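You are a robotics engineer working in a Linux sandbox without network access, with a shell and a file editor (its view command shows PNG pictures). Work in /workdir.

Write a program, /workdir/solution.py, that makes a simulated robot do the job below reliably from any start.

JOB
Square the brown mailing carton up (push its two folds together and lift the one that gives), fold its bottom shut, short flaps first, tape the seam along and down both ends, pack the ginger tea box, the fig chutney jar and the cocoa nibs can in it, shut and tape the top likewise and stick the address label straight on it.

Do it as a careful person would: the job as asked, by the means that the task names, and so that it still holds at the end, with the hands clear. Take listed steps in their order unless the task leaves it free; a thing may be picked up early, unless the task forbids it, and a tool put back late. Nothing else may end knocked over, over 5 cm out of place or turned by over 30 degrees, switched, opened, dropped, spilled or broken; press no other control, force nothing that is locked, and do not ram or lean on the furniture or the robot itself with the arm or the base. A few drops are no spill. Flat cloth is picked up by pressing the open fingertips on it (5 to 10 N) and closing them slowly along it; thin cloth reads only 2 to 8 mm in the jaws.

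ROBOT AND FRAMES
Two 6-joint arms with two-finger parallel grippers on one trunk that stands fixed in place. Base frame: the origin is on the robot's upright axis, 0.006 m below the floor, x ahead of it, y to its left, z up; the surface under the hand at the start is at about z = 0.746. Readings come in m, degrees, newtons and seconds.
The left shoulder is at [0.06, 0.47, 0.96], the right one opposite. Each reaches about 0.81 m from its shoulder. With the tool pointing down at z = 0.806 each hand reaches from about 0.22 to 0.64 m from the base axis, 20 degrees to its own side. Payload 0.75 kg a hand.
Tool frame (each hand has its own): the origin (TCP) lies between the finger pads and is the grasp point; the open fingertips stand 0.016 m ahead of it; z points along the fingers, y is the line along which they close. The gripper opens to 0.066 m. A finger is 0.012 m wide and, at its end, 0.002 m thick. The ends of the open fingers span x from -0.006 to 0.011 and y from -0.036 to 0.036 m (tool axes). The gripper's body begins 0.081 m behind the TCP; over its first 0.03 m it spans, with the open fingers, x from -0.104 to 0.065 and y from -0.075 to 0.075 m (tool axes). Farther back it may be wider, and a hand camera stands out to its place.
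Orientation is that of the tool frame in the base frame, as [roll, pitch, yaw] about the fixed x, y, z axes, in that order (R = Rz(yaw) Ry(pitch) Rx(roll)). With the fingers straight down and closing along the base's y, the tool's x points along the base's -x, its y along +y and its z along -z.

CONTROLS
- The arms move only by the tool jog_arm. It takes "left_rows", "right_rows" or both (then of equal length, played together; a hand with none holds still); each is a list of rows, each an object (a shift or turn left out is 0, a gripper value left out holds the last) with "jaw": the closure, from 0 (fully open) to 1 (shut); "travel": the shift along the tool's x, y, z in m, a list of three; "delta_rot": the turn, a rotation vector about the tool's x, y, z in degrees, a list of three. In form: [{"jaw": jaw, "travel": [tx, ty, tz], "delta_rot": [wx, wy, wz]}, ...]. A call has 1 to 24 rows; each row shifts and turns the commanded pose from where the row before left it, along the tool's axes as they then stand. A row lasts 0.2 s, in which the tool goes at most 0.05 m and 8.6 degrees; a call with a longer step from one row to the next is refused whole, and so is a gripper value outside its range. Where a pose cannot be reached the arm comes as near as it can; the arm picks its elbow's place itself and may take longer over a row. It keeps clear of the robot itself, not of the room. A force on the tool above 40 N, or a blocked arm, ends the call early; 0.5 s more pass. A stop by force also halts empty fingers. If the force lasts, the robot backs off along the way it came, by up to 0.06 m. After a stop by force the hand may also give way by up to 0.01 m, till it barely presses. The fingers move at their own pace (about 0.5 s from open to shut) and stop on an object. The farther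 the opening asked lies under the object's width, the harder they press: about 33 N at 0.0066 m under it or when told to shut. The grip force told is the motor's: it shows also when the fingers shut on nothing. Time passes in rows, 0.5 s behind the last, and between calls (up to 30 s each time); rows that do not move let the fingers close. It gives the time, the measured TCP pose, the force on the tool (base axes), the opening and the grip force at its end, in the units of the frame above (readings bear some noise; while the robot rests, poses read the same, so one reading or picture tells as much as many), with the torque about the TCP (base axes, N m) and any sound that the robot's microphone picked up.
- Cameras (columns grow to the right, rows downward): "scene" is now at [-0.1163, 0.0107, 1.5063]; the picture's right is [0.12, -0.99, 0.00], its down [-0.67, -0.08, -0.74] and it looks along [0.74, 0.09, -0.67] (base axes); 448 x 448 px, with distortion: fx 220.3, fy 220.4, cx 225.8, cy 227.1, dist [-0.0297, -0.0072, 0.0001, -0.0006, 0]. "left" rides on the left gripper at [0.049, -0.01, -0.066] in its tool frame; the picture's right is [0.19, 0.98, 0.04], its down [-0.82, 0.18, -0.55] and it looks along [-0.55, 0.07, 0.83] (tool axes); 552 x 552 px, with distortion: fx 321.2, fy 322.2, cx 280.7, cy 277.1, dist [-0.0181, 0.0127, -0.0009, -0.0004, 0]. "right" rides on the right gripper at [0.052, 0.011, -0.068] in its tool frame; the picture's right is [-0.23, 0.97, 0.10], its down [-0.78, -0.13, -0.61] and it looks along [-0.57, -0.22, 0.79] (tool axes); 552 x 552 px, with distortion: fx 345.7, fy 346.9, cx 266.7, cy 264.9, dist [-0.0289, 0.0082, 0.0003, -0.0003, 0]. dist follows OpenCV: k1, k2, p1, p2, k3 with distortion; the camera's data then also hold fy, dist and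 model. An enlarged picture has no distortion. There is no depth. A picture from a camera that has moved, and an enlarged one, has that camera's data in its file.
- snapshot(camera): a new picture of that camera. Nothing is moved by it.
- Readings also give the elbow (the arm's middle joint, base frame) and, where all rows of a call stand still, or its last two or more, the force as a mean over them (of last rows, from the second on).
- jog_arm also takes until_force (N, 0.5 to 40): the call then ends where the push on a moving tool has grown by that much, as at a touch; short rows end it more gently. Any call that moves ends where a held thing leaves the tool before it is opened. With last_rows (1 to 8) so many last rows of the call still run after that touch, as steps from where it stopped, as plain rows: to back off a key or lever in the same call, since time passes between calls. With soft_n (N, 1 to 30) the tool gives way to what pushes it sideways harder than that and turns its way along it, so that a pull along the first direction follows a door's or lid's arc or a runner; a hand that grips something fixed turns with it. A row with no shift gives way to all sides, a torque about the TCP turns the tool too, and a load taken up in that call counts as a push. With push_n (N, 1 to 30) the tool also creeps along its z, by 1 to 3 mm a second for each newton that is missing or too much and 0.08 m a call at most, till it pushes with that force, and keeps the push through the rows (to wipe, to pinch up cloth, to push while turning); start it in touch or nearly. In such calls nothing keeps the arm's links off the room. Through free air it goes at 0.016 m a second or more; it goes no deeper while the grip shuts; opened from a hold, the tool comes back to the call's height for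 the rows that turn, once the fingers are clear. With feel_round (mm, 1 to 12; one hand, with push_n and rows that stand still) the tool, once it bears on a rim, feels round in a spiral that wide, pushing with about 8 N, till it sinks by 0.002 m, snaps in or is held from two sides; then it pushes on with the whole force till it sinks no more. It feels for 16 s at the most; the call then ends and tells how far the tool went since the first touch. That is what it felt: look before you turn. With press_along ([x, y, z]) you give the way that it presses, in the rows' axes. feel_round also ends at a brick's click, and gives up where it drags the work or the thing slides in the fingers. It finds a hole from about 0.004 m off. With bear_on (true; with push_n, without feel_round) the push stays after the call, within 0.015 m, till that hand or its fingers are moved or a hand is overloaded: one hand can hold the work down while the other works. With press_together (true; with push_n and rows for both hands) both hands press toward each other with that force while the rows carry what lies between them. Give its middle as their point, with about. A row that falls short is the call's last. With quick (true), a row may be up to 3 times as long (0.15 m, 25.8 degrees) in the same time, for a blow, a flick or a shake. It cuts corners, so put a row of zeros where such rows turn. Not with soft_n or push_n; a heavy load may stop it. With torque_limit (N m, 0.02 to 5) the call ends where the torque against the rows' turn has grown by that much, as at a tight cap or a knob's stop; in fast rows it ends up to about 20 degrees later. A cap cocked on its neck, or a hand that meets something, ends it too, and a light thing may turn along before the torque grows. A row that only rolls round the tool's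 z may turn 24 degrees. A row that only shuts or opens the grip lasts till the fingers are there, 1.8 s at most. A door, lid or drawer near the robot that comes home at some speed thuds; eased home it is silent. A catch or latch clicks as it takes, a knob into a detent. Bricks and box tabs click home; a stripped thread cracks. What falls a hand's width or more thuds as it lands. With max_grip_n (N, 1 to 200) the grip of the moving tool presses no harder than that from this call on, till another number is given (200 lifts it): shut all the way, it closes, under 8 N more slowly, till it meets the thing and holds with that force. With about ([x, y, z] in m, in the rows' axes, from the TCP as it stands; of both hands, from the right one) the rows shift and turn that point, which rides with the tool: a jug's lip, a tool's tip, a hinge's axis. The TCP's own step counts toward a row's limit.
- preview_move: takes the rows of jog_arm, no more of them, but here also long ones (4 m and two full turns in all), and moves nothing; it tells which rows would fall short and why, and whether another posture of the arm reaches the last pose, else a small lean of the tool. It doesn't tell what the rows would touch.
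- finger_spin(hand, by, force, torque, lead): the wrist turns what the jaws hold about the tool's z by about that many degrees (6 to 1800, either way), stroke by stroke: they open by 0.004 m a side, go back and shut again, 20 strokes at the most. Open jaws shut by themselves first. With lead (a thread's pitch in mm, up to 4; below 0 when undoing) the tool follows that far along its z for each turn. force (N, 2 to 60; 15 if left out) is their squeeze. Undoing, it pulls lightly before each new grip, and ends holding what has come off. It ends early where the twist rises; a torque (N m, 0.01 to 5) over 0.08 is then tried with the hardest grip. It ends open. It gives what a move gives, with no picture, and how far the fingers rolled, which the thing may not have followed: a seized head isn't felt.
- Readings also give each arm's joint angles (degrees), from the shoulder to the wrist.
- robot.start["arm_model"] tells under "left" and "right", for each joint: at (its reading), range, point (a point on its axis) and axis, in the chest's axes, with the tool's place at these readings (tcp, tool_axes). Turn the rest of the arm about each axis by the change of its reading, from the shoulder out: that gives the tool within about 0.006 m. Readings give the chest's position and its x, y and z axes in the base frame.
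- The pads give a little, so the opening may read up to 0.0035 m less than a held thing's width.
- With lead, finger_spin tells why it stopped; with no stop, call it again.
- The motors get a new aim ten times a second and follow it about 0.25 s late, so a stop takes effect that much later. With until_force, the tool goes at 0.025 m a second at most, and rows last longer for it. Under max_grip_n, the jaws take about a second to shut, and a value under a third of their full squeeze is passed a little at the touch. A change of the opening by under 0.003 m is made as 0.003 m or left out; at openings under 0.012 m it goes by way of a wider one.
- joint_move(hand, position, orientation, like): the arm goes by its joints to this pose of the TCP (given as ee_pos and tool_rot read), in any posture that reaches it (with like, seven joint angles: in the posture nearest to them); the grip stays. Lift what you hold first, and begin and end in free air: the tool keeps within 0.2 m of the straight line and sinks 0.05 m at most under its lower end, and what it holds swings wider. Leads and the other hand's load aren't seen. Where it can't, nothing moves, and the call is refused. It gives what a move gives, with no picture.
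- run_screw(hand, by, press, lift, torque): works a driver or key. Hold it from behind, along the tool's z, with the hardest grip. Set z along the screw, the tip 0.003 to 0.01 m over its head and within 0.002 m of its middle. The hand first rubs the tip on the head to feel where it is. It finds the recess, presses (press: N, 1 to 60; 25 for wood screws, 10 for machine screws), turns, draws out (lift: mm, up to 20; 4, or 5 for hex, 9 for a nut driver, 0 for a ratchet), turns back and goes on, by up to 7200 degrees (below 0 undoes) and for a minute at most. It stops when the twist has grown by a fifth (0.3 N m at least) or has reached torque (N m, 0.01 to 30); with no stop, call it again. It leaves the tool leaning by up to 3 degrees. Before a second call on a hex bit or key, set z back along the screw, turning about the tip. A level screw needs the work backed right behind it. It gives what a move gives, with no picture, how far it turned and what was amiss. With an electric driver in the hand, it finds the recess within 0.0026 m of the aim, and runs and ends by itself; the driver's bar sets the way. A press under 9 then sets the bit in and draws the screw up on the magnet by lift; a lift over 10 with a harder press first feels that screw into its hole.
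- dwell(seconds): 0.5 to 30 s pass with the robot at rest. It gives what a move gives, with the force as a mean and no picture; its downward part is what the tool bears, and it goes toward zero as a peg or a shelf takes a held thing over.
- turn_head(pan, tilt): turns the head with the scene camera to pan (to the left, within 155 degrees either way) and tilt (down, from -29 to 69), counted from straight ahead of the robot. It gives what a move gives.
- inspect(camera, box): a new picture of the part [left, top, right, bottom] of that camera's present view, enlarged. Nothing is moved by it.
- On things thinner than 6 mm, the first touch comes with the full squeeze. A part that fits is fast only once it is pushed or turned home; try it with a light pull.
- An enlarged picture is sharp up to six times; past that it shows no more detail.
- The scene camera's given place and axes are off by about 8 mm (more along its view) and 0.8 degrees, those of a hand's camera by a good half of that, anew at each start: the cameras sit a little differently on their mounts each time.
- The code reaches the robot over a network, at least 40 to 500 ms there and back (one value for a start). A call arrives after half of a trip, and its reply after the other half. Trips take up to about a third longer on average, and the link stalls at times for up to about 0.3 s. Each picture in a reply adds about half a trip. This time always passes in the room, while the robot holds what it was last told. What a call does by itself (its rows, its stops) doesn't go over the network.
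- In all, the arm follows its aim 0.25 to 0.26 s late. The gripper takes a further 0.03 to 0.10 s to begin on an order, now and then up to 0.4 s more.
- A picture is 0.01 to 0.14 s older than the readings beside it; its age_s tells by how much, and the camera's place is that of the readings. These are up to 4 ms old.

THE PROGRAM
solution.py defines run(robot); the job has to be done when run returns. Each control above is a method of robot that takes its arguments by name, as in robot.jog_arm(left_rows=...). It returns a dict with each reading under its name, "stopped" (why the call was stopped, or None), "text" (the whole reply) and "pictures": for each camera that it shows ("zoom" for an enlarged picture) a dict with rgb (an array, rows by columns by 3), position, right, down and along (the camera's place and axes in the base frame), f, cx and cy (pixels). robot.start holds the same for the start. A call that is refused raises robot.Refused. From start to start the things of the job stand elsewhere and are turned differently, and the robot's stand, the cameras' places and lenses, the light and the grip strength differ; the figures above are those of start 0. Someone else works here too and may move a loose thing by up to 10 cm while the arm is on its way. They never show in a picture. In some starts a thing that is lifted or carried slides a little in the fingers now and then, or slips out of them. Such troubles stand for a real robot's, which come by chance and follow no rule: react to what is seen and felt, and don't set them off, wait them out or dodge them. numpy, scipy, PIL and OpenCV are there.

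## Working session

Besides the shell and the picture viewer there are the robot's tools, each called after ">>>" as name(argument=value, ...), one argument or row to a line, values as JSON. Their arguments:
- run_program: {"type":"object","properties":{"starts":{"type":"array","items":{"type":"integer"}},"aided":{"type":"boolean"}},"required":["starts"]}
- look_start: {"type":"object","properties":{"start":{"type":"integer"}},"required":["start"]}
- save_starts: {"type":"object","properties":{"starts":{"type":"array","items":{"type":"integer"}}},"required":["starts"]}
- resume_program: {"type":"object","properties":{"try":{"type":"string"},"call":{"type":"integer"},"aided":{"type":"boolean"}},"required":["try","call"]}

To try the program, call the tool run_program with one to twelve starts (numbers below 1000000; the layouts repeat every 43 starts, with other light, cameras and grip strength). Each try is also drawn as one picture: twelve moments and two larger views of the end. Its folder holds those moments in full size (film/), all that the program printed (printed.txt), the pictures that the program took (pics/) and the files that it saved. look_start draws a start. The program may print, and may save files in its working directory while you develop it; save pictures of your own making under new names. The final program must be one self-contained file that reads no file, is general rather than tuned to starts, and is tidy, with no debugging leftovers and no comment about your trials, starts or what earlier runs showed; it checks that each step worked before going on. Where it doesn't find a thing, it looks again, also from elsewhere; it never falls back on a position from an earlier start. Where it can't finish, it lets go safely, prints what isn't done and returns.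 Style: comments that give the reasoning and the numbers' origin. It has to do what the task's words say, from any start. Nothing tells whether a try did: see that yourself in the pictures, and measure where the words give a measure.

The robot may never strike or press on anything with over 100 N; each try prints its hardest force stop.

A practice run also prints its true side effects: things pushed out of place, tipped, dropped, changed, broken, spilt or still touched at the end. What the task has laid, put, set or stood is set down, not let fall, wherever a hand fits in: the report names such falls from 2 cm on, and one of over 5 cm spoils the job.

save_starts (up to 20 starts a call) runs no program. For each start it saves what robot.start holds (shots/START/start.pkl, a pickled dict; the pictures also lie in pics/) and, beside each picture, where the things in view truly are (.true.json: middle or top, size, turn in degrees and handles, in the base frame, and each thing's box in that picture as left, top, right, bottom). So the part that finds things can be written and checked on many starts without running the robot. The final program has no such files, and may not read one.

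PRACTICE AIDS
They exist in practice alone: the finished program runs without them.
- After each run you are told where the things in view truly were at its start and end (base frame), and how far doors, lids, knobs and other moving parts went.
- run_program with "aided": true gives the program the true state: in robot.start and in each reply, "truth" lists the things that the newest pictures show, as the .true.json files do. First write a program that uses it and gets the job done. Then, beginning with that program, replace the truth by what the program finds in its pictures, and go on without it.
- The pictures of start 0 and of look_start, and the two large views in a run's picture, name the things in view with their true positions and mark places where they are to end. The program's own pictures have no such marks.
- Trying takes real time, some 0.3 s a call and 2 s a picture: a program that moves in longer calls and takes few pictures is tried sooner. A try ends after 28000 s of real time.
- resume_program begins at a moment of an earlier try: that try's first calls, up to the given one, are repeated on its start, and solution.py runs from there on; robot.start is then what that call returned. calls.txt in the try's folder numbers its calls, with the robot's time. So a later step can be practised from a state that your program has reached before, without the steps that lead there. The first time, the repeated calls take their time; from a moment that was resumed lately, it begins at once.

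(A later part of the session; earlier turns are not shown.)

```bash
cd /workdir && cat src/9_job.py
```

```text
# ----------------------------------------------------------------------------------- the job

class Job:
    """The steps. Each checks what it has done, and can be begun again after a Trouble."""

    def __init__(self, robot):
        self.rig = Rig(robot)
        self.scene = Scene(self.rig)
        self.left, self.right = self.rig.arms
        self.work = None        # the spot where the carton is to stand
        self.attempt = 0        # at the present step
        self.gun_home = None    # where the tape gun belongs
        self.grasp = SAGGED     # the hand's pose in the gun's frame
        self.notches = 0        # by how many the gun presses harder than planned
        self.way_back = None    # down to where the thing in the hand came from

    def stages(self):
        return [('find the things', self.scene.survey),
                ('square the carton up', self.square_up), ('stand it up', self.stand_up),
                ('fold the bottom shut', self.fold), ('tape the bottom', self.tape),
                ('lay the carton down', self.lay_down), ('set it upright', self.set_upright),
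                *[(f'pack the {name}', self.pack) for name in PACKING],
                ('fold the top shut', self.fold), ('tape the top', self.tape), ('stick the label on', self.label)]

    def persist(self, step, tries=4):
        for attempt in range(tries):
            try:
                self.attempt = attempt
                return step()
            except Trouble as trouble:
                if attempt == tries - 1:
                    raise
                print(f'Trying again, as {trouble}.')
                self.let_go()

    def let_go(self):
        """Backs the hands off, puts what they hold back where it came from, and parks them."""
        for arm in self.rig.arms[::-1]:
            with contextlib.suppress(Trouble):
                self.rig.go(arm, arm.pose, above(arm.pose @ Pose(-.02 * Z), .04), step=.01)
                self.rig.anchor(arm)
                for _ in range(5):
                    if arm.clearance(arm.q, self.scene.blocks())[0] < .01:
                        self.rig.go(arm, above(arm.aim @ Pose(-.008 * Z), .02), step=.01)
        for arm in self.rig.arms:
            for _ in range(3):
                with contextlib.suppress(Trouble):
                    if len(arm.load) and arm.width > .003:
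                        self.put_down(arm, *self.way_back)
                    arm.hold()
                    self.scene.park(arm)
                    break

    def enter(self, arm, ways, width=None, touched=(), enough=AMPLE):
        """Chooses one of the ways, which may touch the things `touched`, and goes to its start."""
        choice = arm.choose(ways, BODY + self.scene.blocks(*touched), enough=enough, width=width)
        if choice.margin < -.004:
            raise Trouble(f'the {arm.side} hand has no room or no reach for its way')
        self.scene.travel(arm, choice.path[0], width)
        return choice.way

    def enter_carton(self, arm, ways, width=None, enough=AMPLE):
        return self.enter(arm, self.scene.carton.pose @ ways, width, [self.scene.carton], enough)

    def hover(self, arm, thing, ways):
        """Goes to the start of one of the ways (in a thing's frame) and has another look, as someone
        may have moved the thing meanwhile. Gives the way that it has chosen."""
        for _ in range(4):
            planned = thing.pose
            way = self.enter(arm, planned @ ways, WIDE, [thing], .01)
            self.scene.find(thing, arm)
            if apart(planned, thing.pose) < .015:
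                return planned.inverse() @ way
        raise Trouble(f'the {thing.name} does not stay in one place')

    def pick(self, arm, good, grasps):
        way = self.hover(arm, good, descents(grasps))
        grasp, way, half = as_held(good, way[-1]), good.pose @ way, good.blocks()[0][1]
        self.rig.go(arm, *way[1:], step=.012)
        self.grip(arm, good, good.seen.width, 12)
        balls = np.array([(x, 0, z, half[1]) for x in (half[1] - half[0], half[0] - half[1]) for z in (.02, .04)])
        arm.hold(carried(balls, grasp), 1)
        self.way_back = good, [way]
        self.rig.go(arm, *way[1::-1], step=.015)
        return grasp

    def grip(self, arm, thing, width, force):
        self.rig.jaws(arm, 0, force)
        if not .7 * width < arm.width < 1.2 * width:
            self.rig.jaws(arm, WIDE)
            raise Trouble(f'the jaws did not close on the {thing.name}')

    def put_down(self, arm, thing, ways, gap=.03, into=None):
        """Sets what the hand holds down along one of the ways, with a light push so that it does
        not fall, opens by `gap` and comes back. Gives the hand's pose down there."""
        way = self.enter(arm, ways, touched=[thing, into], enough=.008)
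        self.rig.go(arm, *way[1:-1], way[-1].shifted(ZERO, -Z * (1 + arm.weight)), step=.009)
        if arm.width < .01:
            raise Trouble(f'the {thing.name} has slipped out of the hand')
        self.rig.jaws(arm, arm.width + gap)
        arm.hold()
        self.rig.go(arm, above(way[-1], .02), *[pose for pose in way[::-1] if pose.p[2] > way[-1].p[2] + .05], step=.015)
        return way[-1]

    def bring(self, good, keep_clear=NOTHING, waiting=()):
        """Takes an article to a free place outside the balls `keep_clear`. If it is hemmed in, it
        has to wait till its nearest neighbour is gone."""
        def ways(grasp):
            return [place @ descents([grasp])[0] for place in places]

        def distance(other):
            return 1 if other in (good, *waiting) else norm(other.pose.p - good.pose.p)

        places = places_for(self.scene, good, keep_clear, self.work.pose)
        blocks, plans = BODY + self.scene.blocks(good), [(-1, None, None)]
        for arm, tilt in itertools.product(self.rig.arms, (0, 18, 32)):
            grasps = goods_grasps(good, tilt)
            pick = arm.choose(good.pose @ descents(grasps), blocks, width=WIDE, enough=.01)
            if pick.margin > 0 and places:
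                options = ways(as_held(good, good.pose.inverse() @ pick.way[-1]))
                put = arm.choose(options, blocks, enough=.008, width=WIDE)
                plans.append((min(pick.margin, put.margin, .008) - 1e-5 * options.index(put.way), arm, grasps))
        margin, arm, grasps = max(plans, key=lambda plan: plan[0])
        neighbour = min(self.scene.goods, key=distance)
        if margin < .002 and distance(neighbour) < .12:
            self.bring(neighbour, np.vstack([keep_clear, (*good.pose.p, .09)]), (good, *waiting))
            return self.bring(good, keep_clear, waiting)
        if arm is None:
            raise Trouble(f'no hand can take the {good.name}')
        self.scene.park(self.rig.other(arm))
        grasp = self.pick(arm, good, grasps)
        good.seen.pose = self.put_down(arm, good, ways(grasp)) @ grasp.inverse()
        self.scene.find(good, arm)

    def clear(self, balls):
        """Moves the loose things that are among the balls."""
        scene = self.scene
        if in_way(scene.gun, balls):
            place = place_for_gun(scene, balls)
            self.take_gun()
            self.lay_gun(place)
        for good in sorted(scene.goods, key=lambda good: -good.pose.p[1]):
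            if in_way(good, balls):
                self.bring(good, balls)

    def drag(self, goal, force):
        """Slides the flat carton, with a hand near each fold. If the left one does not reach it
        yet, the right one, which cannot turn it alone, brings the left fold to its place."""
        scene, here = self.scene, self.scene.carton.pose
        ways = {self.left: dragging(.03 - END, ((0, 20), (20, 35))), self.right: dragging(.17)}
        if self.left.choose(here @ ways[self.left], BODY + scene.blocks(scene.carton), width=0).margin < 0:
            ways = {self.right: dragging(.05 - END) + dragging(0) + dragging(SIDE)}
            goal = here.shifted(goal @ (-END * X) - here @ (-END * X))
            scene.park(self.left)
        hands = {arm: here.inverse() @ self.enter_carton(arm, options, 0, .008)[1] for arm, options in ways.items()}
        if self.unmoved():
            self.rig.trace({arm: [here @ above(pose, .015), here @ pose] for arm, pose in hands.items()}, .012)
            pull = 3 * unit(goal.p - here.p) - force * Z
            self.rig.trace({arm: [(spot @ pose).shifted(ZERO, pull) for spot in here.toward(goal, (.1, .4, .7, 1))]
                            + [goal @ pose, goal @ above(pose, .09)] for arm, pose in hands.items()}, .012)
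            scene.carton.seen.pose = goal
        if self.left not in hands:
            scene.park(self.right)
        scene.find(scene.carton)

    def unmoved(self):
        """Another look at the carton when the hands have come: someone may have moved it meanwhile."""
        before = self.scene.carton.seen
        if self.scene.spot(self.scene.carton) and apart(before.pose, self.scene.carton.pose) > .012:
            return False
        self.scene.carton.seen = before     # that view was the freer one
        return True

    def raised(self):
        return getattr(self.scene.carton.seen, 'skew', FLAT)

    def make_room(self):
        """Clears the way and slides the flat carton till it can be opened. Ends with the hands
        over its folds, and gives their ways."""
        scene = self.scene
        self.work = self.work or working_spot(scene)
        for count in range(7):
            # Once it is partly raised, sliding would press it flat again.
            spot = opening_spot(scene, .005 + .002 * count + .0005 * (self.raised() - FLAT))
            self.clear(np.vstack([spot.balls, self.work.balls]))
            if spot.pose is not scene.carton.pose:
                self.drag(spot.pose, min(7 + count, 11))
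                continue
            ways = [self.enter_carton(arm, [way], WIDE) for arm, way in zip(self.rig.arms, opening())]
            if self.unmoved():
                return ways
        raise Trouble('the carton does not come to where it can be opened')

    def expect(self, state):
        """Checks that the carton has come into a new state. Away from where the hands have left it,
        other edges may mimic that state, so there the old one has to fit worse."""
        scene = self.scene
        seen = scene.sight(state)
        if seen.quality > SURE and apart(seen.pose, state.pose) < .04:
            scene.carton, state.seen = state, seen
            return
        if state.model is scene.carton.model or scene.sight(scene.carton).quality < max(seen.quality, FAINT):
            scene.carton = state
        scene.find(scene.carton)
        if scene.carton is not state:
            raise Trouble('the carton has stayed as it was')

    def lying(self, pose, near):
        return Thing('carton', lying_carton, lying_room, pose, 20, skew=(70, 105), near=(near, near))

    def standing(self, pose, rim, **folds):
        folds = folds or dict.fromkeys(('left', 'right', 'near', 'far'), (-15, 15))
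        return Thing('carton', standing_carton, standing_room, pose, 20, rim=(rim, rim), skew=(72, 102), **folds)

    def square_up(self):
        rig, scene = self.rig, self.scene
        scene.find(scene.carton)
        ways = self.make_room()
        frame, hands = scene.carton.pose, functools.partial(raising, tilt=(33, 25, 40)[self.attempt % 3])
        start = max(FLAT, self.raised() - 1.5)
        scene.carton.sizes['skew'] = FLAT, 95     # should it slip, it stays partly raised
        rig.both(frame @ [hands(start, gap=.008)], step=.01)
        # The left hand gives way a little, so that its joints' friction helps it to hold.
        touch, frame = frame @ Pose(X * .004), frame @ Pose(X * -.002)
        rig.both([touch @ hands(start, 3), frame @ hands(start, SQUEEZE)], step=.003)
        rig.both(frame @ [hands(angle, SQUEEZE) for angle in (2.3, 3, 4, 5, 6, 8, *np.linspace(10, 102.5, 38)) if angle > start])
        rig.go(self.left, *ways[0][-2:])
        # Card springs back by some 45 degrees, so it is bent past square by as much.
        rig.go(self.right, *[frame @ hands(angle, SQUEEZE)[1] for angle in np.linspace(105, 134, 12)])
        rig.call('dwell', seconds=4)
        back = [frame @ hands(angle)[1].shifted(X * WIDTH * (cos(125) - cos(134))) for angle in range(125, 80, -5)]
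        rig.go(self.right, *back, back[-1].shifted(frame.R @ (.05, 0, .06)))
        self.expect(self.lying(frame @ Pose(X * .015), -TUBE))

    def roll(self, roll, result):
        """Takes the carton between the hands, rolls it over and sets it down as the Thing `result`."""
        rig, scene = self.rig, self.scene
        before, after, angle = roll
        seen = scene.carton.seen
        lean = X * cos(seen.skew) * (before.p[2] if scene.carton.model is lying_carton else before.p[1])
        ways = rolling(seen.pose @ before.shifted(lean), result.pose @ after, angle)
        pairs = [*zip(*[self.enter(*choice, [scene.carton]) for choice in zip(rig.arms, ways, (WIDE, 0))])]
        rig.both(pairs[1:2])
        rig.both(pairs[2:3], step=.005)
        rig.both(pairs[3:-3], step=.015)
        rig.both(pairs[-3:-1], step=.007)
        rig.both(pairs[-1:])
        self.expect(result)

    def stand_up(self):
        self.roll(STAND_UP, self.standing(self.work.pose, BOTTOM_UP))

    def lay_down(self):
        self.roll(LAY_DOWN, self.lying(self.work.pose @ ON_ITS_SIDE, -WALL / 2))

    def set_upright(self):
        self.roll(SET_UPRIGHT, self.standing(self.work.pose, UPRIGHT))

    def settle(self, slack):
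        """Slides the standing carton back to its spot if it has strayed, which also squares it."""
        seen = self.scene.carton.seen
        if apart(seen.pose, self.work.pose) > slack or abs(seen.skew - 90) > 6:
            result, axis = copy.deepcopy(self.scene.carton), Pose(Z * (seen.rim - .028))
            result.seen.pose = self.work.pose
            self.roll((axis, axis, 0), result)

    def see_flaps(self):
        scene = self.scene
        scene.carton = self.standing(scene.carton.pose, scene.carton.seen.rim, near=(-15, 90), far=(-15, 90))
        scene.find(scene.carton)
        return scene.carton.seen

    def fold_three(self, frame, rim):
        """Both short flaps at once, so that their pushes cancel. The right hand then wedges them
        down while the left one folds the near flap, which locks them."""
        rig, left, right = self.rig, self.left, self.right
        folder, _ = (frame.R.T @ self.enter_carton(arm, ways, WIDE, .01)[0].R for arm, ways in zip(rig.arms, folding(rim)))
        rig.both(zip(*frame @ [sweeping(short_flap, rim, -1, folder), sweeping(short_flap, rim, 1, WEDGE)]))
        rig.go(right, *frame @ [wedging(rim, -.001, (-2, 0, -1.5)), wedging(rim, .016, -2.5 * Z)], step=.004)
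        off = short_flap(rim, -1, folder, 60, .02)
        rig.go(left, *frame @ [short_flap(rim, -1, folder, 80), off], step=.01)
        rig.go(left, *frame @ [off.shifted((-.04, 0, .06)), *sweeping(long_flap, rim, -1, folder)], width=0)
        rig.jaws(right, .04)
        rig.go(right, *frame @ [wedging(rim, -.095), wedging(rim, -.11).shifted(.06 * X)])
        rig.go(left, *frame @ closing(long_flap, rim, -1, folder)[::-1])

    def fold_far_flap(self, frame, rim):
        """It takes some 5 N, more than friction holds the carton with, so the right hand backs it."""
        rig, left, right = self.rig, self.left, self.right
        far, near = (self.enter_carton(*choice, .01) for choice in zip(rig.arms, folding(rim)[2:], (0, WIDE)))
        flap = long_flap, rim, 1, frame.R.T @ far[0].R
        rig.go(right, *near[1:])
        rig.jaws(right, BACKING_JAWS, 12)
        rig.go(left, *frame @ (sweeping(*flap) + closing(*flap)[::-1]))
        rig.go(left, left.aim.shifted(frame.R @ (-.08, 0, .02)))
        rig.jaws(right, WIDE)
        rig.go(right, *near[::-1], near[0].shifted(frame.R @ (.13, .04, .06)))

    def fold(self):
        self.see_flaps()
        self.settle(.015)
        before = self.scene.carton.seen
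        if before.near < 30:
            self.fold_three(before.pose, before.rim)
        self.fold_far_flap(before.pose, before.rim)
        # Once folded, the far flap is seen edge on and may be missed; it has given way if the carton has not.
        after = self.see_flaps()
        if after.near < 30 or after.far < 30 and apart(before.pose, after.pose) > .025:
            raise Trouble('the carton has slid away from under the fingers')

    def take_gun(self):
        gun, right = self.scene.gun, self.right
        way = self.hover(right, gun, gun_ways())
        way, self.gun_home = gun.pose @ way, self.gun_home or gun.pose
        self.rig.go(right, above(way[-1], .04), way[-1], step=.012)
        # Under the full grip it would stop somewhere short of sagging all the way.
        self.grip(right, gun, .022, 16)
        self.hold_gun(SAGGED)
        self.rig.go(right, *way[-2::-1], step=.012)
        self.rig.jaws(right, 0)

    def lay_gun(self, place):
        self.gauge_gun()
        self.put_down(self.right, self.scene.gun, place @ gun_ways(self.grasp), WIDE)
        self.scene.gun.seen.pose = place
        self.scene.find(self.scene.gun, self.right)

    def return_gun(self, place):
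        gun = self.scene.gun
        if not len(self.right.load):
            self.scene.find(gun)
            if apart(gun.pose, place) < .035:
                return
            self.take_gun()
        self.lay_gun(place)
        if apart(gun.pose, place) > .035:
            raise Trouble('the tape gun is not back in its place')

    def hold_gun(self, grasp):
        self.grasp, self.way_back = grasp, (self.scene.gun, self.scene.gun.pose @ gun_ways(grasp))
        self.right.hold(carried(GUN_BALLS, grasp), 3.4, grasp.inverse() @ ROLL, grasp.inverse() @ ROLLER, .23)

    def gauge_gun(self):
        """Measures how the gun sits in the jaws, holding it so that the camera looks across them."""
        scene, right = self.scene, self.right
        self.enter(right, [[standing((x, y, scene.table + z), yaw) @ Pose(R=turn('y', slope) @ turn('x', 90)) @ self.grasp]
                           for slope, yaw, z, y, x in lattice((112, 100), (-70, -85), (.3, .42), (-.5, -.42), (.4, .45))],
                   touched=[scene.gun])
        outline = Outline(held_gun, right.pose @ self.grasp.inverse() @ IN_JAWS, x=.03, y=.035, yaw=20, flex=6)
        seen = outline.fit([scene.zoom(outline.extent)])
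        if seen.quality > .3:       # the hand hides half of it
            self.hold_gun(IN_JAWS @ seen.pose.inverse() @ right.pose)

    def press(self, run, inward):
        way = [pose.shifted(.0012 * self.notches * inward, pose.push + .4 * self.notches * inward) for pose in run]
        self.rig.go(self.right, *self.scene.carton.pose @ way, step=.005)

    def roll_tape(self, run, inward, sound='rip', anew=False):
        """Takes the gun through a run, and tells whether the tape was heard. It sticks only where the
        roller bears on it, with a rip every 20 mm or so. Failing that, presses `inward` a notch
        harder from here on: at the run's end, which lays the slack tape too, or all `anew`."""
        for self.notches in range(self.notches, self.notches + 5):
            since = len(self.rig.sounds)
            self.press(run, inward)
            if any(word in self.rig.sounds[since:] for word in (sound, 'snap')):
                return True
            run = run if anew else run[-1:]
        return False

    def lay_strip(self):
        """Tells whether the strip has run in one piece from the right wall to down the left one."""
        rig, scene, left, right = self.rig, self.scene, self.left, self.right
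        frame, rim = scene.carton.pose, scene.carton.seen.rim
        rig.go(left, *self.enter_carton(left, straddling(rim), WIDE)[1:], step=.008)
        options = [taping(rim, self.grasp, flattest) for flattest in (38, 40, 42)]
        ways = [frame @ sum(runs.values(), []) for runs in options]
        runs = options[ways.index(self.enter(right, ways, touched=[scene.carton, scene.gun], enough=0))]
        rig.go(right, frame @ runs['near'][1], step=.012)
        self.notches = 0
        begun = self.roll_tape(runs['right end'], -X, anew=True) and self.roll_tape(runs['right edge'], -X)
        rig.sounds = ''
        if not (begun and self.roll_tape(runs['right seam'], -Z)):
            raise Trouble('the tape does not stick')
        # The tape holds the flaps by now, so the left hand can get out of its path.
        rig.go(left, above(left.aim, .04).shifted(frame.R @ (-.04, 0, 0)))
        rig.go(left, *self.enter_carton(left, cornering(rim), 0, .006)[1:], step=.008)
        checks, heights = zip(*[(self.roll_tape([pose], -Z), right.height) for pose in runs['left seam']])
        # The roller drops by 15 mm or more as it leaves the top.
        for pose in runs['left edge']:
            if right.height > heights[-2] - .009:
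                rig.go(right, frame @ pose, step=.005)
        # The gun has up to 15 mm of play this way round, so go on till the roller is felt to bear.
        for self.notches in range(8):
            self.press(runs['left wall'][:1], X)
            if right.felt(frame.R @ X) > 2.4:
                break
        self.press(runs['left wall'][1:], X)
        whole = all(checks) and 'snap' not in rig.sounds
        whole &= self.roll_tape(runs['left end'], X) and right.height < frame.p[2] + rim - .028
        if not rig.sounds.endswith('snap'):
            self.roll_tape(runs['cut'], X, 'snap')
        rig.go(right, *frame @ runs['away'], step=.012)
        rig.go(left, above(left.aim, .05))
        return whole

    def tape(self):
        scene = self.scene
        rim = self.see_flaps().rim
        way = scene.carton.pose @ sum(taping(rim, SAGGED).values(), [])
        self.settle(.025 if self.right.choose([way], BODY).margin > .002 else .005)
        self.take_gun()
        self.gauge_gun()
        if self.grasp.p[2] > SAGGED.p[2] + .012:
            raise Trouble('the gun has slid out to the fingertips')
        whole = self.lay_strip()
        scene.carton = Thing('carton', taped_carton, taped_room, scene.carton.pose, 20, rim=(rim, rim), skew=(82, 98))
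        self.persist(functools.partial(self.return_gun, scene.gun.pose if scene.goods else self.gun_home))
        scene.find(scene.carton)
        if not whole:
            raise Trouble('the tape has not run in one piece')

    def pack(self):
        scene, right = self.scene, self.right
        good = scene.goods[0]
        grasps = packing_grasps(good)
        if right.choose(good.pose @ descents(grasps), BODY + scene.blocks(good), width=WIDE).margin < .002:
            self.bring(good)
        scene.park(self.left)
        grasp = self.pick(right, good, grasps)
        self.put_down(right, good, [scene.carton.pose @ packing(good.name, grasp)], .008, scene.carton)
        scene.goods.remove(good)
        scene.find(scene.carton)

    def take_label(self):
        """Peels the label off and brings it over the carton. Gives the way to lay it."""
        rig, scene, left = self.rig, self.scene, self.left

        def margin(pinch):
            return min(.008, *(left.choose(thing.pose @ ways, BODY + scene.blocks(thing), width=0).margin
                               for thing, ways in ((scene.feeder, peeling(pinch)), (scene.carton, [labelling(pinch)]))))

        scene.park(left)
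        scene.find(scene.feeder)
        pinch = max(PINCHES, key=margin)
        way = self.enter(left, scene.feeder.pose @ peeling(pinch), LABEL_JAWS, [scene.feeder], .004)
        rig.go(left, *way[1:3], step=.006)
        rig.jaws(left, 0)
        rig.go(left, *way[3:], step=.005)
        left.hold(LABEL_BALLS)
        way = self.enter_carton(left, [labelling(pinch)])
        if self.label_at(scene.feeder.pose @ standing((0, LABEL_EDGE + LABEL_LENGTH / 2, FEEDER_TOP), 90)).quality > SURE:
            raise Trouble('the label has stayed on the feeder')
        return way

    def label_at(self, frame):
        return self.scene.look(Thing('label', label, None, frame, 20), frame, .03, 20)

    def label(self):
        rig, scene, left, right = self.rig, self.scene, self.left, self.right
        way, frame = self.take_label(), scene.carton.pose
        self.enter_carton(right, [[dabbing(.11, .09), dabbing(-.05)]], .045)
        rig.go(left, *way[1:4], step=.004)
        rig.go(right, *frame @ [dabbing(.01, .03), dabbing(.01, .01), dabbing(.01)], step=.008)
        rig.go(left, above(way[3], .005), width=.014)
        left.hold()
        rig.go(left, *way[4:], step=.006)
        # Stroking would take the light carton along, so the label is dabbed down.
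        rig.go(right, *frame @ [dabbing(x, height) for x in (.01, .03, .048, -.01, -.03, -.048) for height in (.01, 0, .01)],
               step=.008)
        for arm in (right, left):
            scene.park(arm)
        scene.find(scene.carton)
        seen = self.label_at(scene.carton.pose @ LABEL_PLACE)
        if seen.quality < SURE or abs(seen.pose.yaw - scene.carton.pose.yaw) > 6:
            raise Trouble('the label is not to be seen straight on the carton')


def run(robot):
    job = Job(robot)
    stages = job.stages()
    try:
        while stages:
            job.persist(stages[0][1])
            del stages[0]
        print('The carton is packed, taped and labelled.')
    except Trouble as trouble:
        job.let_go()
        print(f'Stopped, as {trouble}. Not done: {", ".join(name for name, _ in stages)}.')
```

```bash
cd /workdir && cat src/6_scene.py src/8_plan.py
```

```text
# ---------------------------------------------------------------------------- finding things

# Postures in which each hand's camera looks at the middle of the table from 0.2 to 0.3 m, with
# all joints as different as can be, so that their errors can be told apart.
LOOKOUTS = {
    'left': [(-57, 7, 101, 32, 52, 117), (-70, 1, 145, 93, 48, -5), (-61, 8, 112, -37, 36, -45),
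             (-35, -20, 144, -68, 30, -71), (-56, 6, 123, -148, -24, -148),
             (2, 6, 137, 120, -72, -153), (-34, 7, 104, 143, -52, 63)],
    'right': [(-22, 7, 134, 59, 81, 11), (-1, 2, 116, 11, 58, -134), (-31, -12, 143, -122, -35, -96),
              (40, 8, 98, -154, -64, -80), (55, -3, 145, -117, 34, -4),
              (40, -20, 143, -18, 53, 81), (49, 7, 107, 148, -80, 137)]}
# High up and to the side, where an arm hides nothing from the scene camera.
PARKS = {'left': (.3, .47, 1.06), 'right': (.25, -.65, 1.08)}
# An outline that is really there lies on edges for this share of its length; for the smaller one
# where it hardly stands out from the table. Misplaced ones reach up to 0.55.
SURE, FAINT = .66, .6


class Scene:
    """What is where on the table, as the cameras show it."""

    def __init__(self, rig):
        self.rig = rig
        self.table, self.seat, self.top = .742, Pose(), None     # until they are calibrated
        self.whole = None
        self.carton = self.gun = self.feeder = self.leaflet = None
        self.goods = []
        # Until the things are found, keep above anything as tall as the goods, and out of the
        # far middle of the table, where a leaflet stands up.
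        self.unknown = [block(Pose(), (.1, -1.2, .5), (1.3, .8, .83)),
                        block(Pose(), (.55, -.7, .7), (1, .12, 1.02))]

    def blocks(self, *but):
        things = [self.carton, self.gun, self.feeder, self.leaflet, *self.goods]
        return self.unknown or [part for thing in things if thing not in but for part in thing.blocks()]

    def travel(self, arm, posture, width=None, but=()):
        top = block(Pose(), (0, -1.5, 0), (1.5, 1.5, self.table))
        self.rig.travel(arm, posture, [top, *BODY, *self.blocks(*but)], width)

    def park(self, arm):
        self.travel(arm, arm.solve([Pose(PARKS[arm.side], tool(0, 0))], 1)[0][0])

    def zoom(self, points):
        """The part of the scene camera's view that holds the points, enlarged six times at most."""
        pixels = self.whole.project(np.reshape(points, (-1, 3)))
        size = len(self.whole.rgb)
        half = np.clip(np.ptp(pixels, axis=0).max() / 2 + 7, size / 12, size / 2)
        middle = np.clip((pixels.min(0) + pixels.max(0)) / 2, half, size - half)
        box = np.rint([*middle - half, *middle + half]).astype(int).tolist()
        view = View(self.rig.call('inspect', camera='scene', box=box)['pictures']['zoom'])
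        view.camera = view.camera @ self.seat
        for arm in self.rig.arms:
            middles, radii = arm.balls(arm.read + arm.offset, load=NOTHING)
            view.hide(BASE, middles[0], radii)
        return view

    def hand_view(self, arm):
        view = View(self.rig.call('inspect', camera=arm.side, box=[16, 16, 536, 536])['pictures']['zoom'])
        view.camera = arm.camera(view.camera, arm.read)
        middles, radii = arm.balls(arm.read + arm.offset, load=NOTHING)
        view.hide((), middles[0], radii)
        return view

    def thirds(self):
        """The table within the arms' reach, in three overlapping parts: frame and picture of each."""
        frames = [Pose((.44, y, self.table)) for y in (.12, -.22, -.58)]
        return [(frame, self.zoom(frame @ lattice((-.24, .26), (-.23, .23), (0,)))) for frame in frames]

    def tour(self):
        """A shot from each lookout."""
        shots = []
        for arm in self.rig.arms:
            for posture in LOOKOUTS[arm.side]:
                self.travel(arm, vec(*posture))
                shots.append((self.hand_view(arm), arm, arm.read))
            self.park(arm)
        return shots

    def outline(self, thing, frame, reach, turned):
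        yaw = {'yaw': turned} if thing.turned else {}
        return Outline(thing.model, frame, x=reach, y=reach, **yaw, **thing.sizes)

    def look(self, thing, frame, reach=.02, turned=8, arm=None):
        """How a thing is seen near `frame`, by the scene camera or by that of an arm."""
        outline = self.outline(thing, frame, reach, turned)
        return outline.fit([self.hand_view(arm) if arm else self.zoom(outline.extent)])

    def peek(self, thing, frame):
        """The same, seen from 0.33 m by the camera of a free hand that reaches there."""
        ways = [[Pose(frame.p, tool(yaw, tilt)) @ Pose((.13, 0, -.21))] for tilt in (0, 20) for yaw in range(0, 360, 45)]
        for arm in self.rig.arms:
            choice = arm.choose(ways, BODY + self.blocks(), self.rig.other(arm), width=WIDE)
            if choice.margin > .005 and not len(arm.load):
                self.travel(arm, choice.path[0], WIDE)
                seen = self.look(thing, frame, arm=arm)
                self.park(arm)
                return seen
        return self.look(thing, frame)

    def guesses(self, thing, parts):
        """The likeliest place in each part of the table, the best first."""
        guesses = [self.outline(thing, Pose((*frame.p[:2], thing.pose.p[2]), thing.pose.R), .26,
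                                thing.turned).fit([view]) for frame, view in parts]
        return sorted(guesses, key=lambda guess: -guess.quality)

    def search(self, thing, parts):
        """Looks closely at these places, also from elsewhere, till the thing is there."""
        for look, guess in itertools.product([self.look, self.peek], self.guesses(thing, parts)):
            seen = look(thing, guess.pose)
            if seen.quality > SURE:
                thing.seen = seen
                return True
        return False

    def sight(self, thing, arm=None):
        """How a thing is seen where it should be, or failing that, round about."""
        seen = self.look(thing, thing.pose, arm=arm)
        return seen if seen.quality > SURE else self.look(thing, self.look(thing, thing.pose, .13, 40).pose)

    def spot(self, thing, arm=None, least=SURE):
        """Notes that, if the thing is really there."""
        seen = self.sight(thing, arm)
        if seen.quality > least:
            thing.seen = seen
        return seen.quality > least

    def find(self, thing, arm=None):
        """The same, and then once more with the arms out of the way, all over the table."""
        if not self.spot(thing, arm):
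            for each in self.rig.arms:
                self.park(each)
            if not self.spot(thing, least=FAINT) and not self.search(thing, self.thirds()):
                raise Trouble(f'the {thing.name} is not to be seen as it should be')

    def on_table(self, points):
        """How far the outermost point lies within the part of the table that is known."""
        return min(cv2.pointPolygonTest(self.top, point[:2].tolist(), True) for point in points)

    def survey(self):
        """Calibrates cameras and arms, and finds the things."""
        for arm in self.rig.arms:
            self.rig.anchor(arm)
            self.park(arm)
        self.rig.call('turn_head', pan=-15, tilt=52)
        self.whole = View(self.rig.call('snapshot', camera='scene')['pictures']['scene'])
        parts = self.thirds()
        self.carton = Thing('carton', flat_carton, flat_room, standing(Z * self.table, -90), 50)
        self.carton.seen = max((self.look(self.carton, guess.pose) for guess in self.guesses(self.carton, parts)),
                               key=lambda seen: seen.quality)
        x, y, _ = (self.carton.pose.inverse() @ np.dstack([GROUND, 0 * GROUND[..., 0]])).transpose(2, 0, 1)
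        relief = ramp(x, (-END, WIDTH - END, WIDTH + END), (.0075, .0128, .0128), 0, 0) * (abs(y) < TUBE)
        shots = [(view, None, None) for _, view in parts] + self.tour()
        self.table, self.seat, self.top = calibrate(shots, self.rig.arms, self.table, relief, self.rig.dice)

        facing = standing(Z * self.table, -90)
        self.carton.seen.pose = facing
        self.gun = Thing('tape gun', tape_gun, gun_room, facing.shifted(Z * GUN_HALF), 180)
        self.feeder = Thing('label feeder', feeder, feeder_room, facing, 80)
        self.leaflet = Thing('leaflet', leaflet, leaflet_room, Pose(facing.p), 30)
        self.goods = [
            Thing('ginger tea box', tea_box, goods_room, facing, 90,
                  length=(.075, .098), width=(.038, .052), height=(.052, .07)),
            Thing('cocoa nibs can', can, goods_room, facing, None, width=(.046, .062), height=(.062, .084)),
            Thing('fig chutney jar', jar, goods_room, facing, None, width=(.05, .054), height=(.064, .068))]
        parts = self.thirds()
        for thing in (self.carton, self.gun, self.feeder, self.leaflet, *self.goods):
            if not self.search(thing, parts) and not self.search(thing, self.thirds()):
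                raise Trouble(f'the {thing.name} is nowhere to be seen')
        self.unknown = []
        self.widen_table()

    def widen_table(self):
        """The calibration has seen the table's front part; adds the rest, up to its side edges."""
        outline = Outline(table_sides, self.leaflet.pose, y=.15, yaw=14)
        seen = outline.fit([self.zoom(outline.extent)])
        if seen.quality > SURE:
            front = ((self.top[:, 0] - seen.pose.p[:2]) @ seen.pose.R[:2, 0]).min()
            corners = seen.pose @ lattice((front + .05, .1), (.02 - TABLE_HALF, TABLE_HALF - .02), (0,))
            self.top = cv2.convexHull(np.float32(np.vstack([self.top[:, 0], corners[:, :2]])))
# -------------------------------------------------------------------- choosing where to work

def points_in(blocks):
    return np.vstack([pose @ lattice(*[np.linspace(-h, h, 2 + int(h / .017)) for h in half])
                      for pose, half in blocks])


def gap_to(blocks, balls):
    return (distance_to(blocks, balls[:, :3]) - balls[:, 3]).min(initial=1)


def swept_by(arm, path, *bulk):
    middles, radii = arm.balls(path, *bulk)
    return np.vstack([np.column_stack([posture, radii]) for posture in middles])


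def in_way(thing, balls):
    return gap_to(thing.blocks(), balls) < .008


def apart(a, b):
    """How far two places are from each other; a turn counts like the way of the carton's end."""
    return norm(a.p - b.p) + END * np.radians(abs(wrapped(a.yaw - b.yaw)))


def best_spot(scene, spots, cost, foot, shapes, needs, enough):
    """The spot for the carton with the most room and reach to spare, less its cost.

    Given in the spot's frame, the points `foot` have to be on the table and the blocks `shapes`
    have to be free; each of `needs` is an arm, the ways of which it has to manage one, its jaws'
    width and its load. Loose things in the way only count against a spot, as they can be moved.
    Gives the pose, its margin, and the balls that carton and arms take up near the table.
    """
    loose = {scene.gun: .014, **{good: .0015 for good in scene.goods}}
    fixed, body = scene.blocks(scene.carton, *loose), points_in(shapes)
    best = SimpleNamespace(score=-1, margin=-1)
    for spot in sorted(spots, key=cost):
        least, points = max(best.score + cost(spot), -.002), spot @ body
        if least >= enough:
            break
        margin = min(enough, scene.on_table(spot @ foot) + .01, distance_to(fixed, points).min() + .01,
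                     distance_to(BODY, points[body[:, 2] > .02]).min(initial=1))
        balls = [np.column_stack([points, np.zeros(len(points))])]
        for arm, ways, width, load in needs:
            if margin > least:
                choice = arm.choose(spot @ ways, BODY + fixed, enough=enough, width=width, load=load)
                margin = min(margin, choice.margin)
                balls.append(swept_by(arm, choice.path, width, load))
        if margin > least:
            balls = np.vstack(balls)
            balls = balls[balls[:, 2] - balls[:, 3] < scene.table + .11]
            score = margin - cost(spot) - sum(bother for thing, bother in loose.items() if in_way(thing, balls))
            if score > best.score:
                best = SimpleNamespace(pose=spot, score=score, margin=margin, balls=balls)
    if best.margin < -.002:
        raise Trouble('there is no spot with room enough to work on the carton')
    return best


def rolling_needs(arms, start, roll, end, part=slice(None)):
    return [(arm, [way[part] for way in ways], width, NOTHING)
            for arm, ways, width in zip(arms, rolling(start @ roll[0], end @ roll[1], roll[2]), (WIDE, 0))]


def working_spot(scene):
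    """Where the standing carton is folded, taped, turned over, packed and labelled. The tape gun
    leaves the least choice: it needs the seam some 0.17 m to the left of the right shoulder."""
    left, right = arms = scene.rig.arms
    grasp, needs = SAGGED, []
    for rim in (BOTTOM_UP, UPRIGHT):
        needs += [(right, [sum(taping(rim, grasp).values(), [])], .022, carried(GUN_BALLS, grasp)),
                  (left, cornering(rim), 0, NOTHING), (left, straddling(rim), WIDE, NOTHING)]
        needs += [(arm, ways, WIDE, NOTHING) for arm, ways in zip(arms * 2, folding(rim))]
    needs += rolling_needs(arms, Pose(), STAND_UP, Pose(), slice(-5, None))
    needs += rolling_needs(arms, Pose(), LAY_DOWN, ON_ITS_SIDE) + rolling_needs(arms, ON_ITS_SIDE, SET_UPRIGHT, Pose())
    needs += [(right, [packing(good.name, packing_grasps(good)[0])], WIDE, NOTHING) for good in scene.goods]
    needs += [(left, [labelling(PINCHES[0])], 0, NOTHING)]
    spots = [standing((x, y, scene.table), yaw) for x, y, yaw in
             lattice(np.arange(.32, .47, .015), np.arange(-.32, -.1, .015), range(-96, -60, 4))]
    # The gun may be laid aside for a time, but in the end it needs its own place again.
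    right_end = lattice((END,), (-SIDE, 0, SIDE), (.03,))
    spots = [spot for spot in spots if distance_to(scene.gun.blocks(), spot @ right_end).min() > .03]
    peels = [swept_by(left, left.choose([scene.feeder.pose @ way], BODY).path, 0, NOTHING)
             for pinch in PINCHES for way in peeling(pinch)]

    @functools.cache
    def crowding(spot):
        """By how much the carton would be in the way of the hand that takes the label."""
        carton = [block(spot, (-END, -SIDE, 0), (END, SIDE, UPRIGHT + 2 * CARD))]
        return max(0, .006 - max(gap_to(carton, balls) for balls in peels))

    return best_spot(scene, spots, crowding, lattice((-END, END), (-SIDE, SIDE), (0,)),
                     [block(Pose(), (-END, -SIDE - .02, 0), (END, TUBE - .015, .18))], needs, AMPLE)


def dragging(x, angles=((90, 0), (180, 0), (0, 0))):
    """Ways to press on the flat carton, which is 0.008 m thick at its left fold and 0.012 m
    from its first crease on."""
    hands = [touching((x, 0, ramp(x, (-.08, .04), (.008, .012))), tool(*hand), HEEL, -6 * Z) for hand in angles]
    return [[above(pose, .09), pose] for pose in hands]


def opening_spot(scene, bother):
    """Where the flat carton can be squared up, and then be taken between the hands: where it is,
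    unless it can slide straight to a spot that is better by more than `bother`."""
    here, flat, arms = scene.carton.pose, flat_room(None), scene.rig.arms
    fixed, body = scene.feeder.blocks() + scene.leaflet.blocks(), points_in(flat)

    def swept(spot):
        return np.vstack([pose @ body for pose in here.toward(spot, (0, .33, .66, 1))])

    def cost(spot):
        return 0 if spot is here else bother + .03 * apart(spot, here)

    least = min(.006, distance_to(fixed, here @ body).min() - .001)
    spots = [standing(here.p + (x, y, 0), yaw)
             for x, y, yaw in lattice(np.arange(-.12, .1, .015), np.arange(-.09, .22, .015), range(-104, -75, 7))]
    spots = [here] + [spot for spot in spots if distance_to(fixed, swept(spot)).min() > least]
    needs = [(arm, [way], WIDE, NOTHING) for arm, way in zip(arms, opening())]
    needs += rolling_needs(arms, Pose(X * .015), STAND_UP, Pose(), slice(4))
    best = best_spot(scene, spots, cost, lattice((-END, END + .05), (-WALL / 2, WALL / 2), (0,)),
                     flat + [block(Pose(), (-END - .06, -TUBE, .05), (END + WIDTH, TUBE, WIDTH))], needs, .013)
    best.balls = np.vstack([best.balls, np.pad(swept(best.pose), ((0, 0), (0, 1)))])
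    return best


def places_for(scene, good, keep_clear, work):
    """Free places for an article, outside the balls `keep_clear` and a finger's room from the other
    goods. Those come first from which the right hand can pack it into a carton at `work`."""
    right, others = scene.rig.right, scene.blocks(good)
    goods = [part for other in scene.goods if other is not good for part in other.blocks()]
    carton = [block(work, (-END, -SIDE, 0), (END, SIDE, UPRIGHT + FLAP))]
    radius = norm(good.blocks()[0][1][:2]) if good.turned else good.seen.width / 2
    ranked = []
    for point in lattice(np.arange(.24, .66, .02), np.arange(-.6, .4, .02), (scene.table,)):
        column = point + np.outer((0, .03, .06), Z)
        place = standing(point, atan2(*(point - right.shoulder.p)[1::-1]))
        if (scene.on_table([point]) > .03 and distance_to(BODY + others, column).min() > radius + .02
                and distance_to(goods, column).min() > radius + .04 and gap_to(good.blocks(place), keep_clear) > .02):
            far = norm(point - right.shoulder.p)
            margin = -1 if far > .72 else right.choose(place @ descents(packing_grasps(good)), width=WIDE, load=NOTHING,
                                                       blocks=BODY + carton + scene.blocks(good, scene.carton)).margin
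            ranked.append((.001 * far - np.clip(margin, .003, .015), place))
    ranked.sort(key=lambda entry: entry[0])
    return [place @ standing(ZERO, yaw) for _, place in ranked for yaw in range(0, 360, 180 if good.turned else 60)]


def place_for_gun(scene, keep_clear):
    """The nearest free place for the tape gun, outside the balls `keep_clear`."""
    gun, others = scene.gun, BODY + scene.blocks(scene.gun)
    body, foot = points_in(gun_room(None)), np.array([ROLL, ROLLER, HANDLE])
    places = [standing(gun.pose.p + (x, y, 0), gun.pose.yaw + yaw)
              for x, y, yaw in lattice(np.arange(-.2, .21, .025), np.arange(-.25, .11, .025), range(-180, 180, 20))]
    for place in sorted(places, key=lambda place: apart(place, gun.pose)):
        if (scene.on_table(place @ foot) > .005 and distance_to(others, place @ body).min() > .02
                and gap_to(gun.blocks(place), keep_clear) > .018
                and scene.rig.right.choose(place @ gun_ways(), others, width=WIDE).margin > .008):
            return place
    raise Trouble('there is no free place for the tape gun')
```

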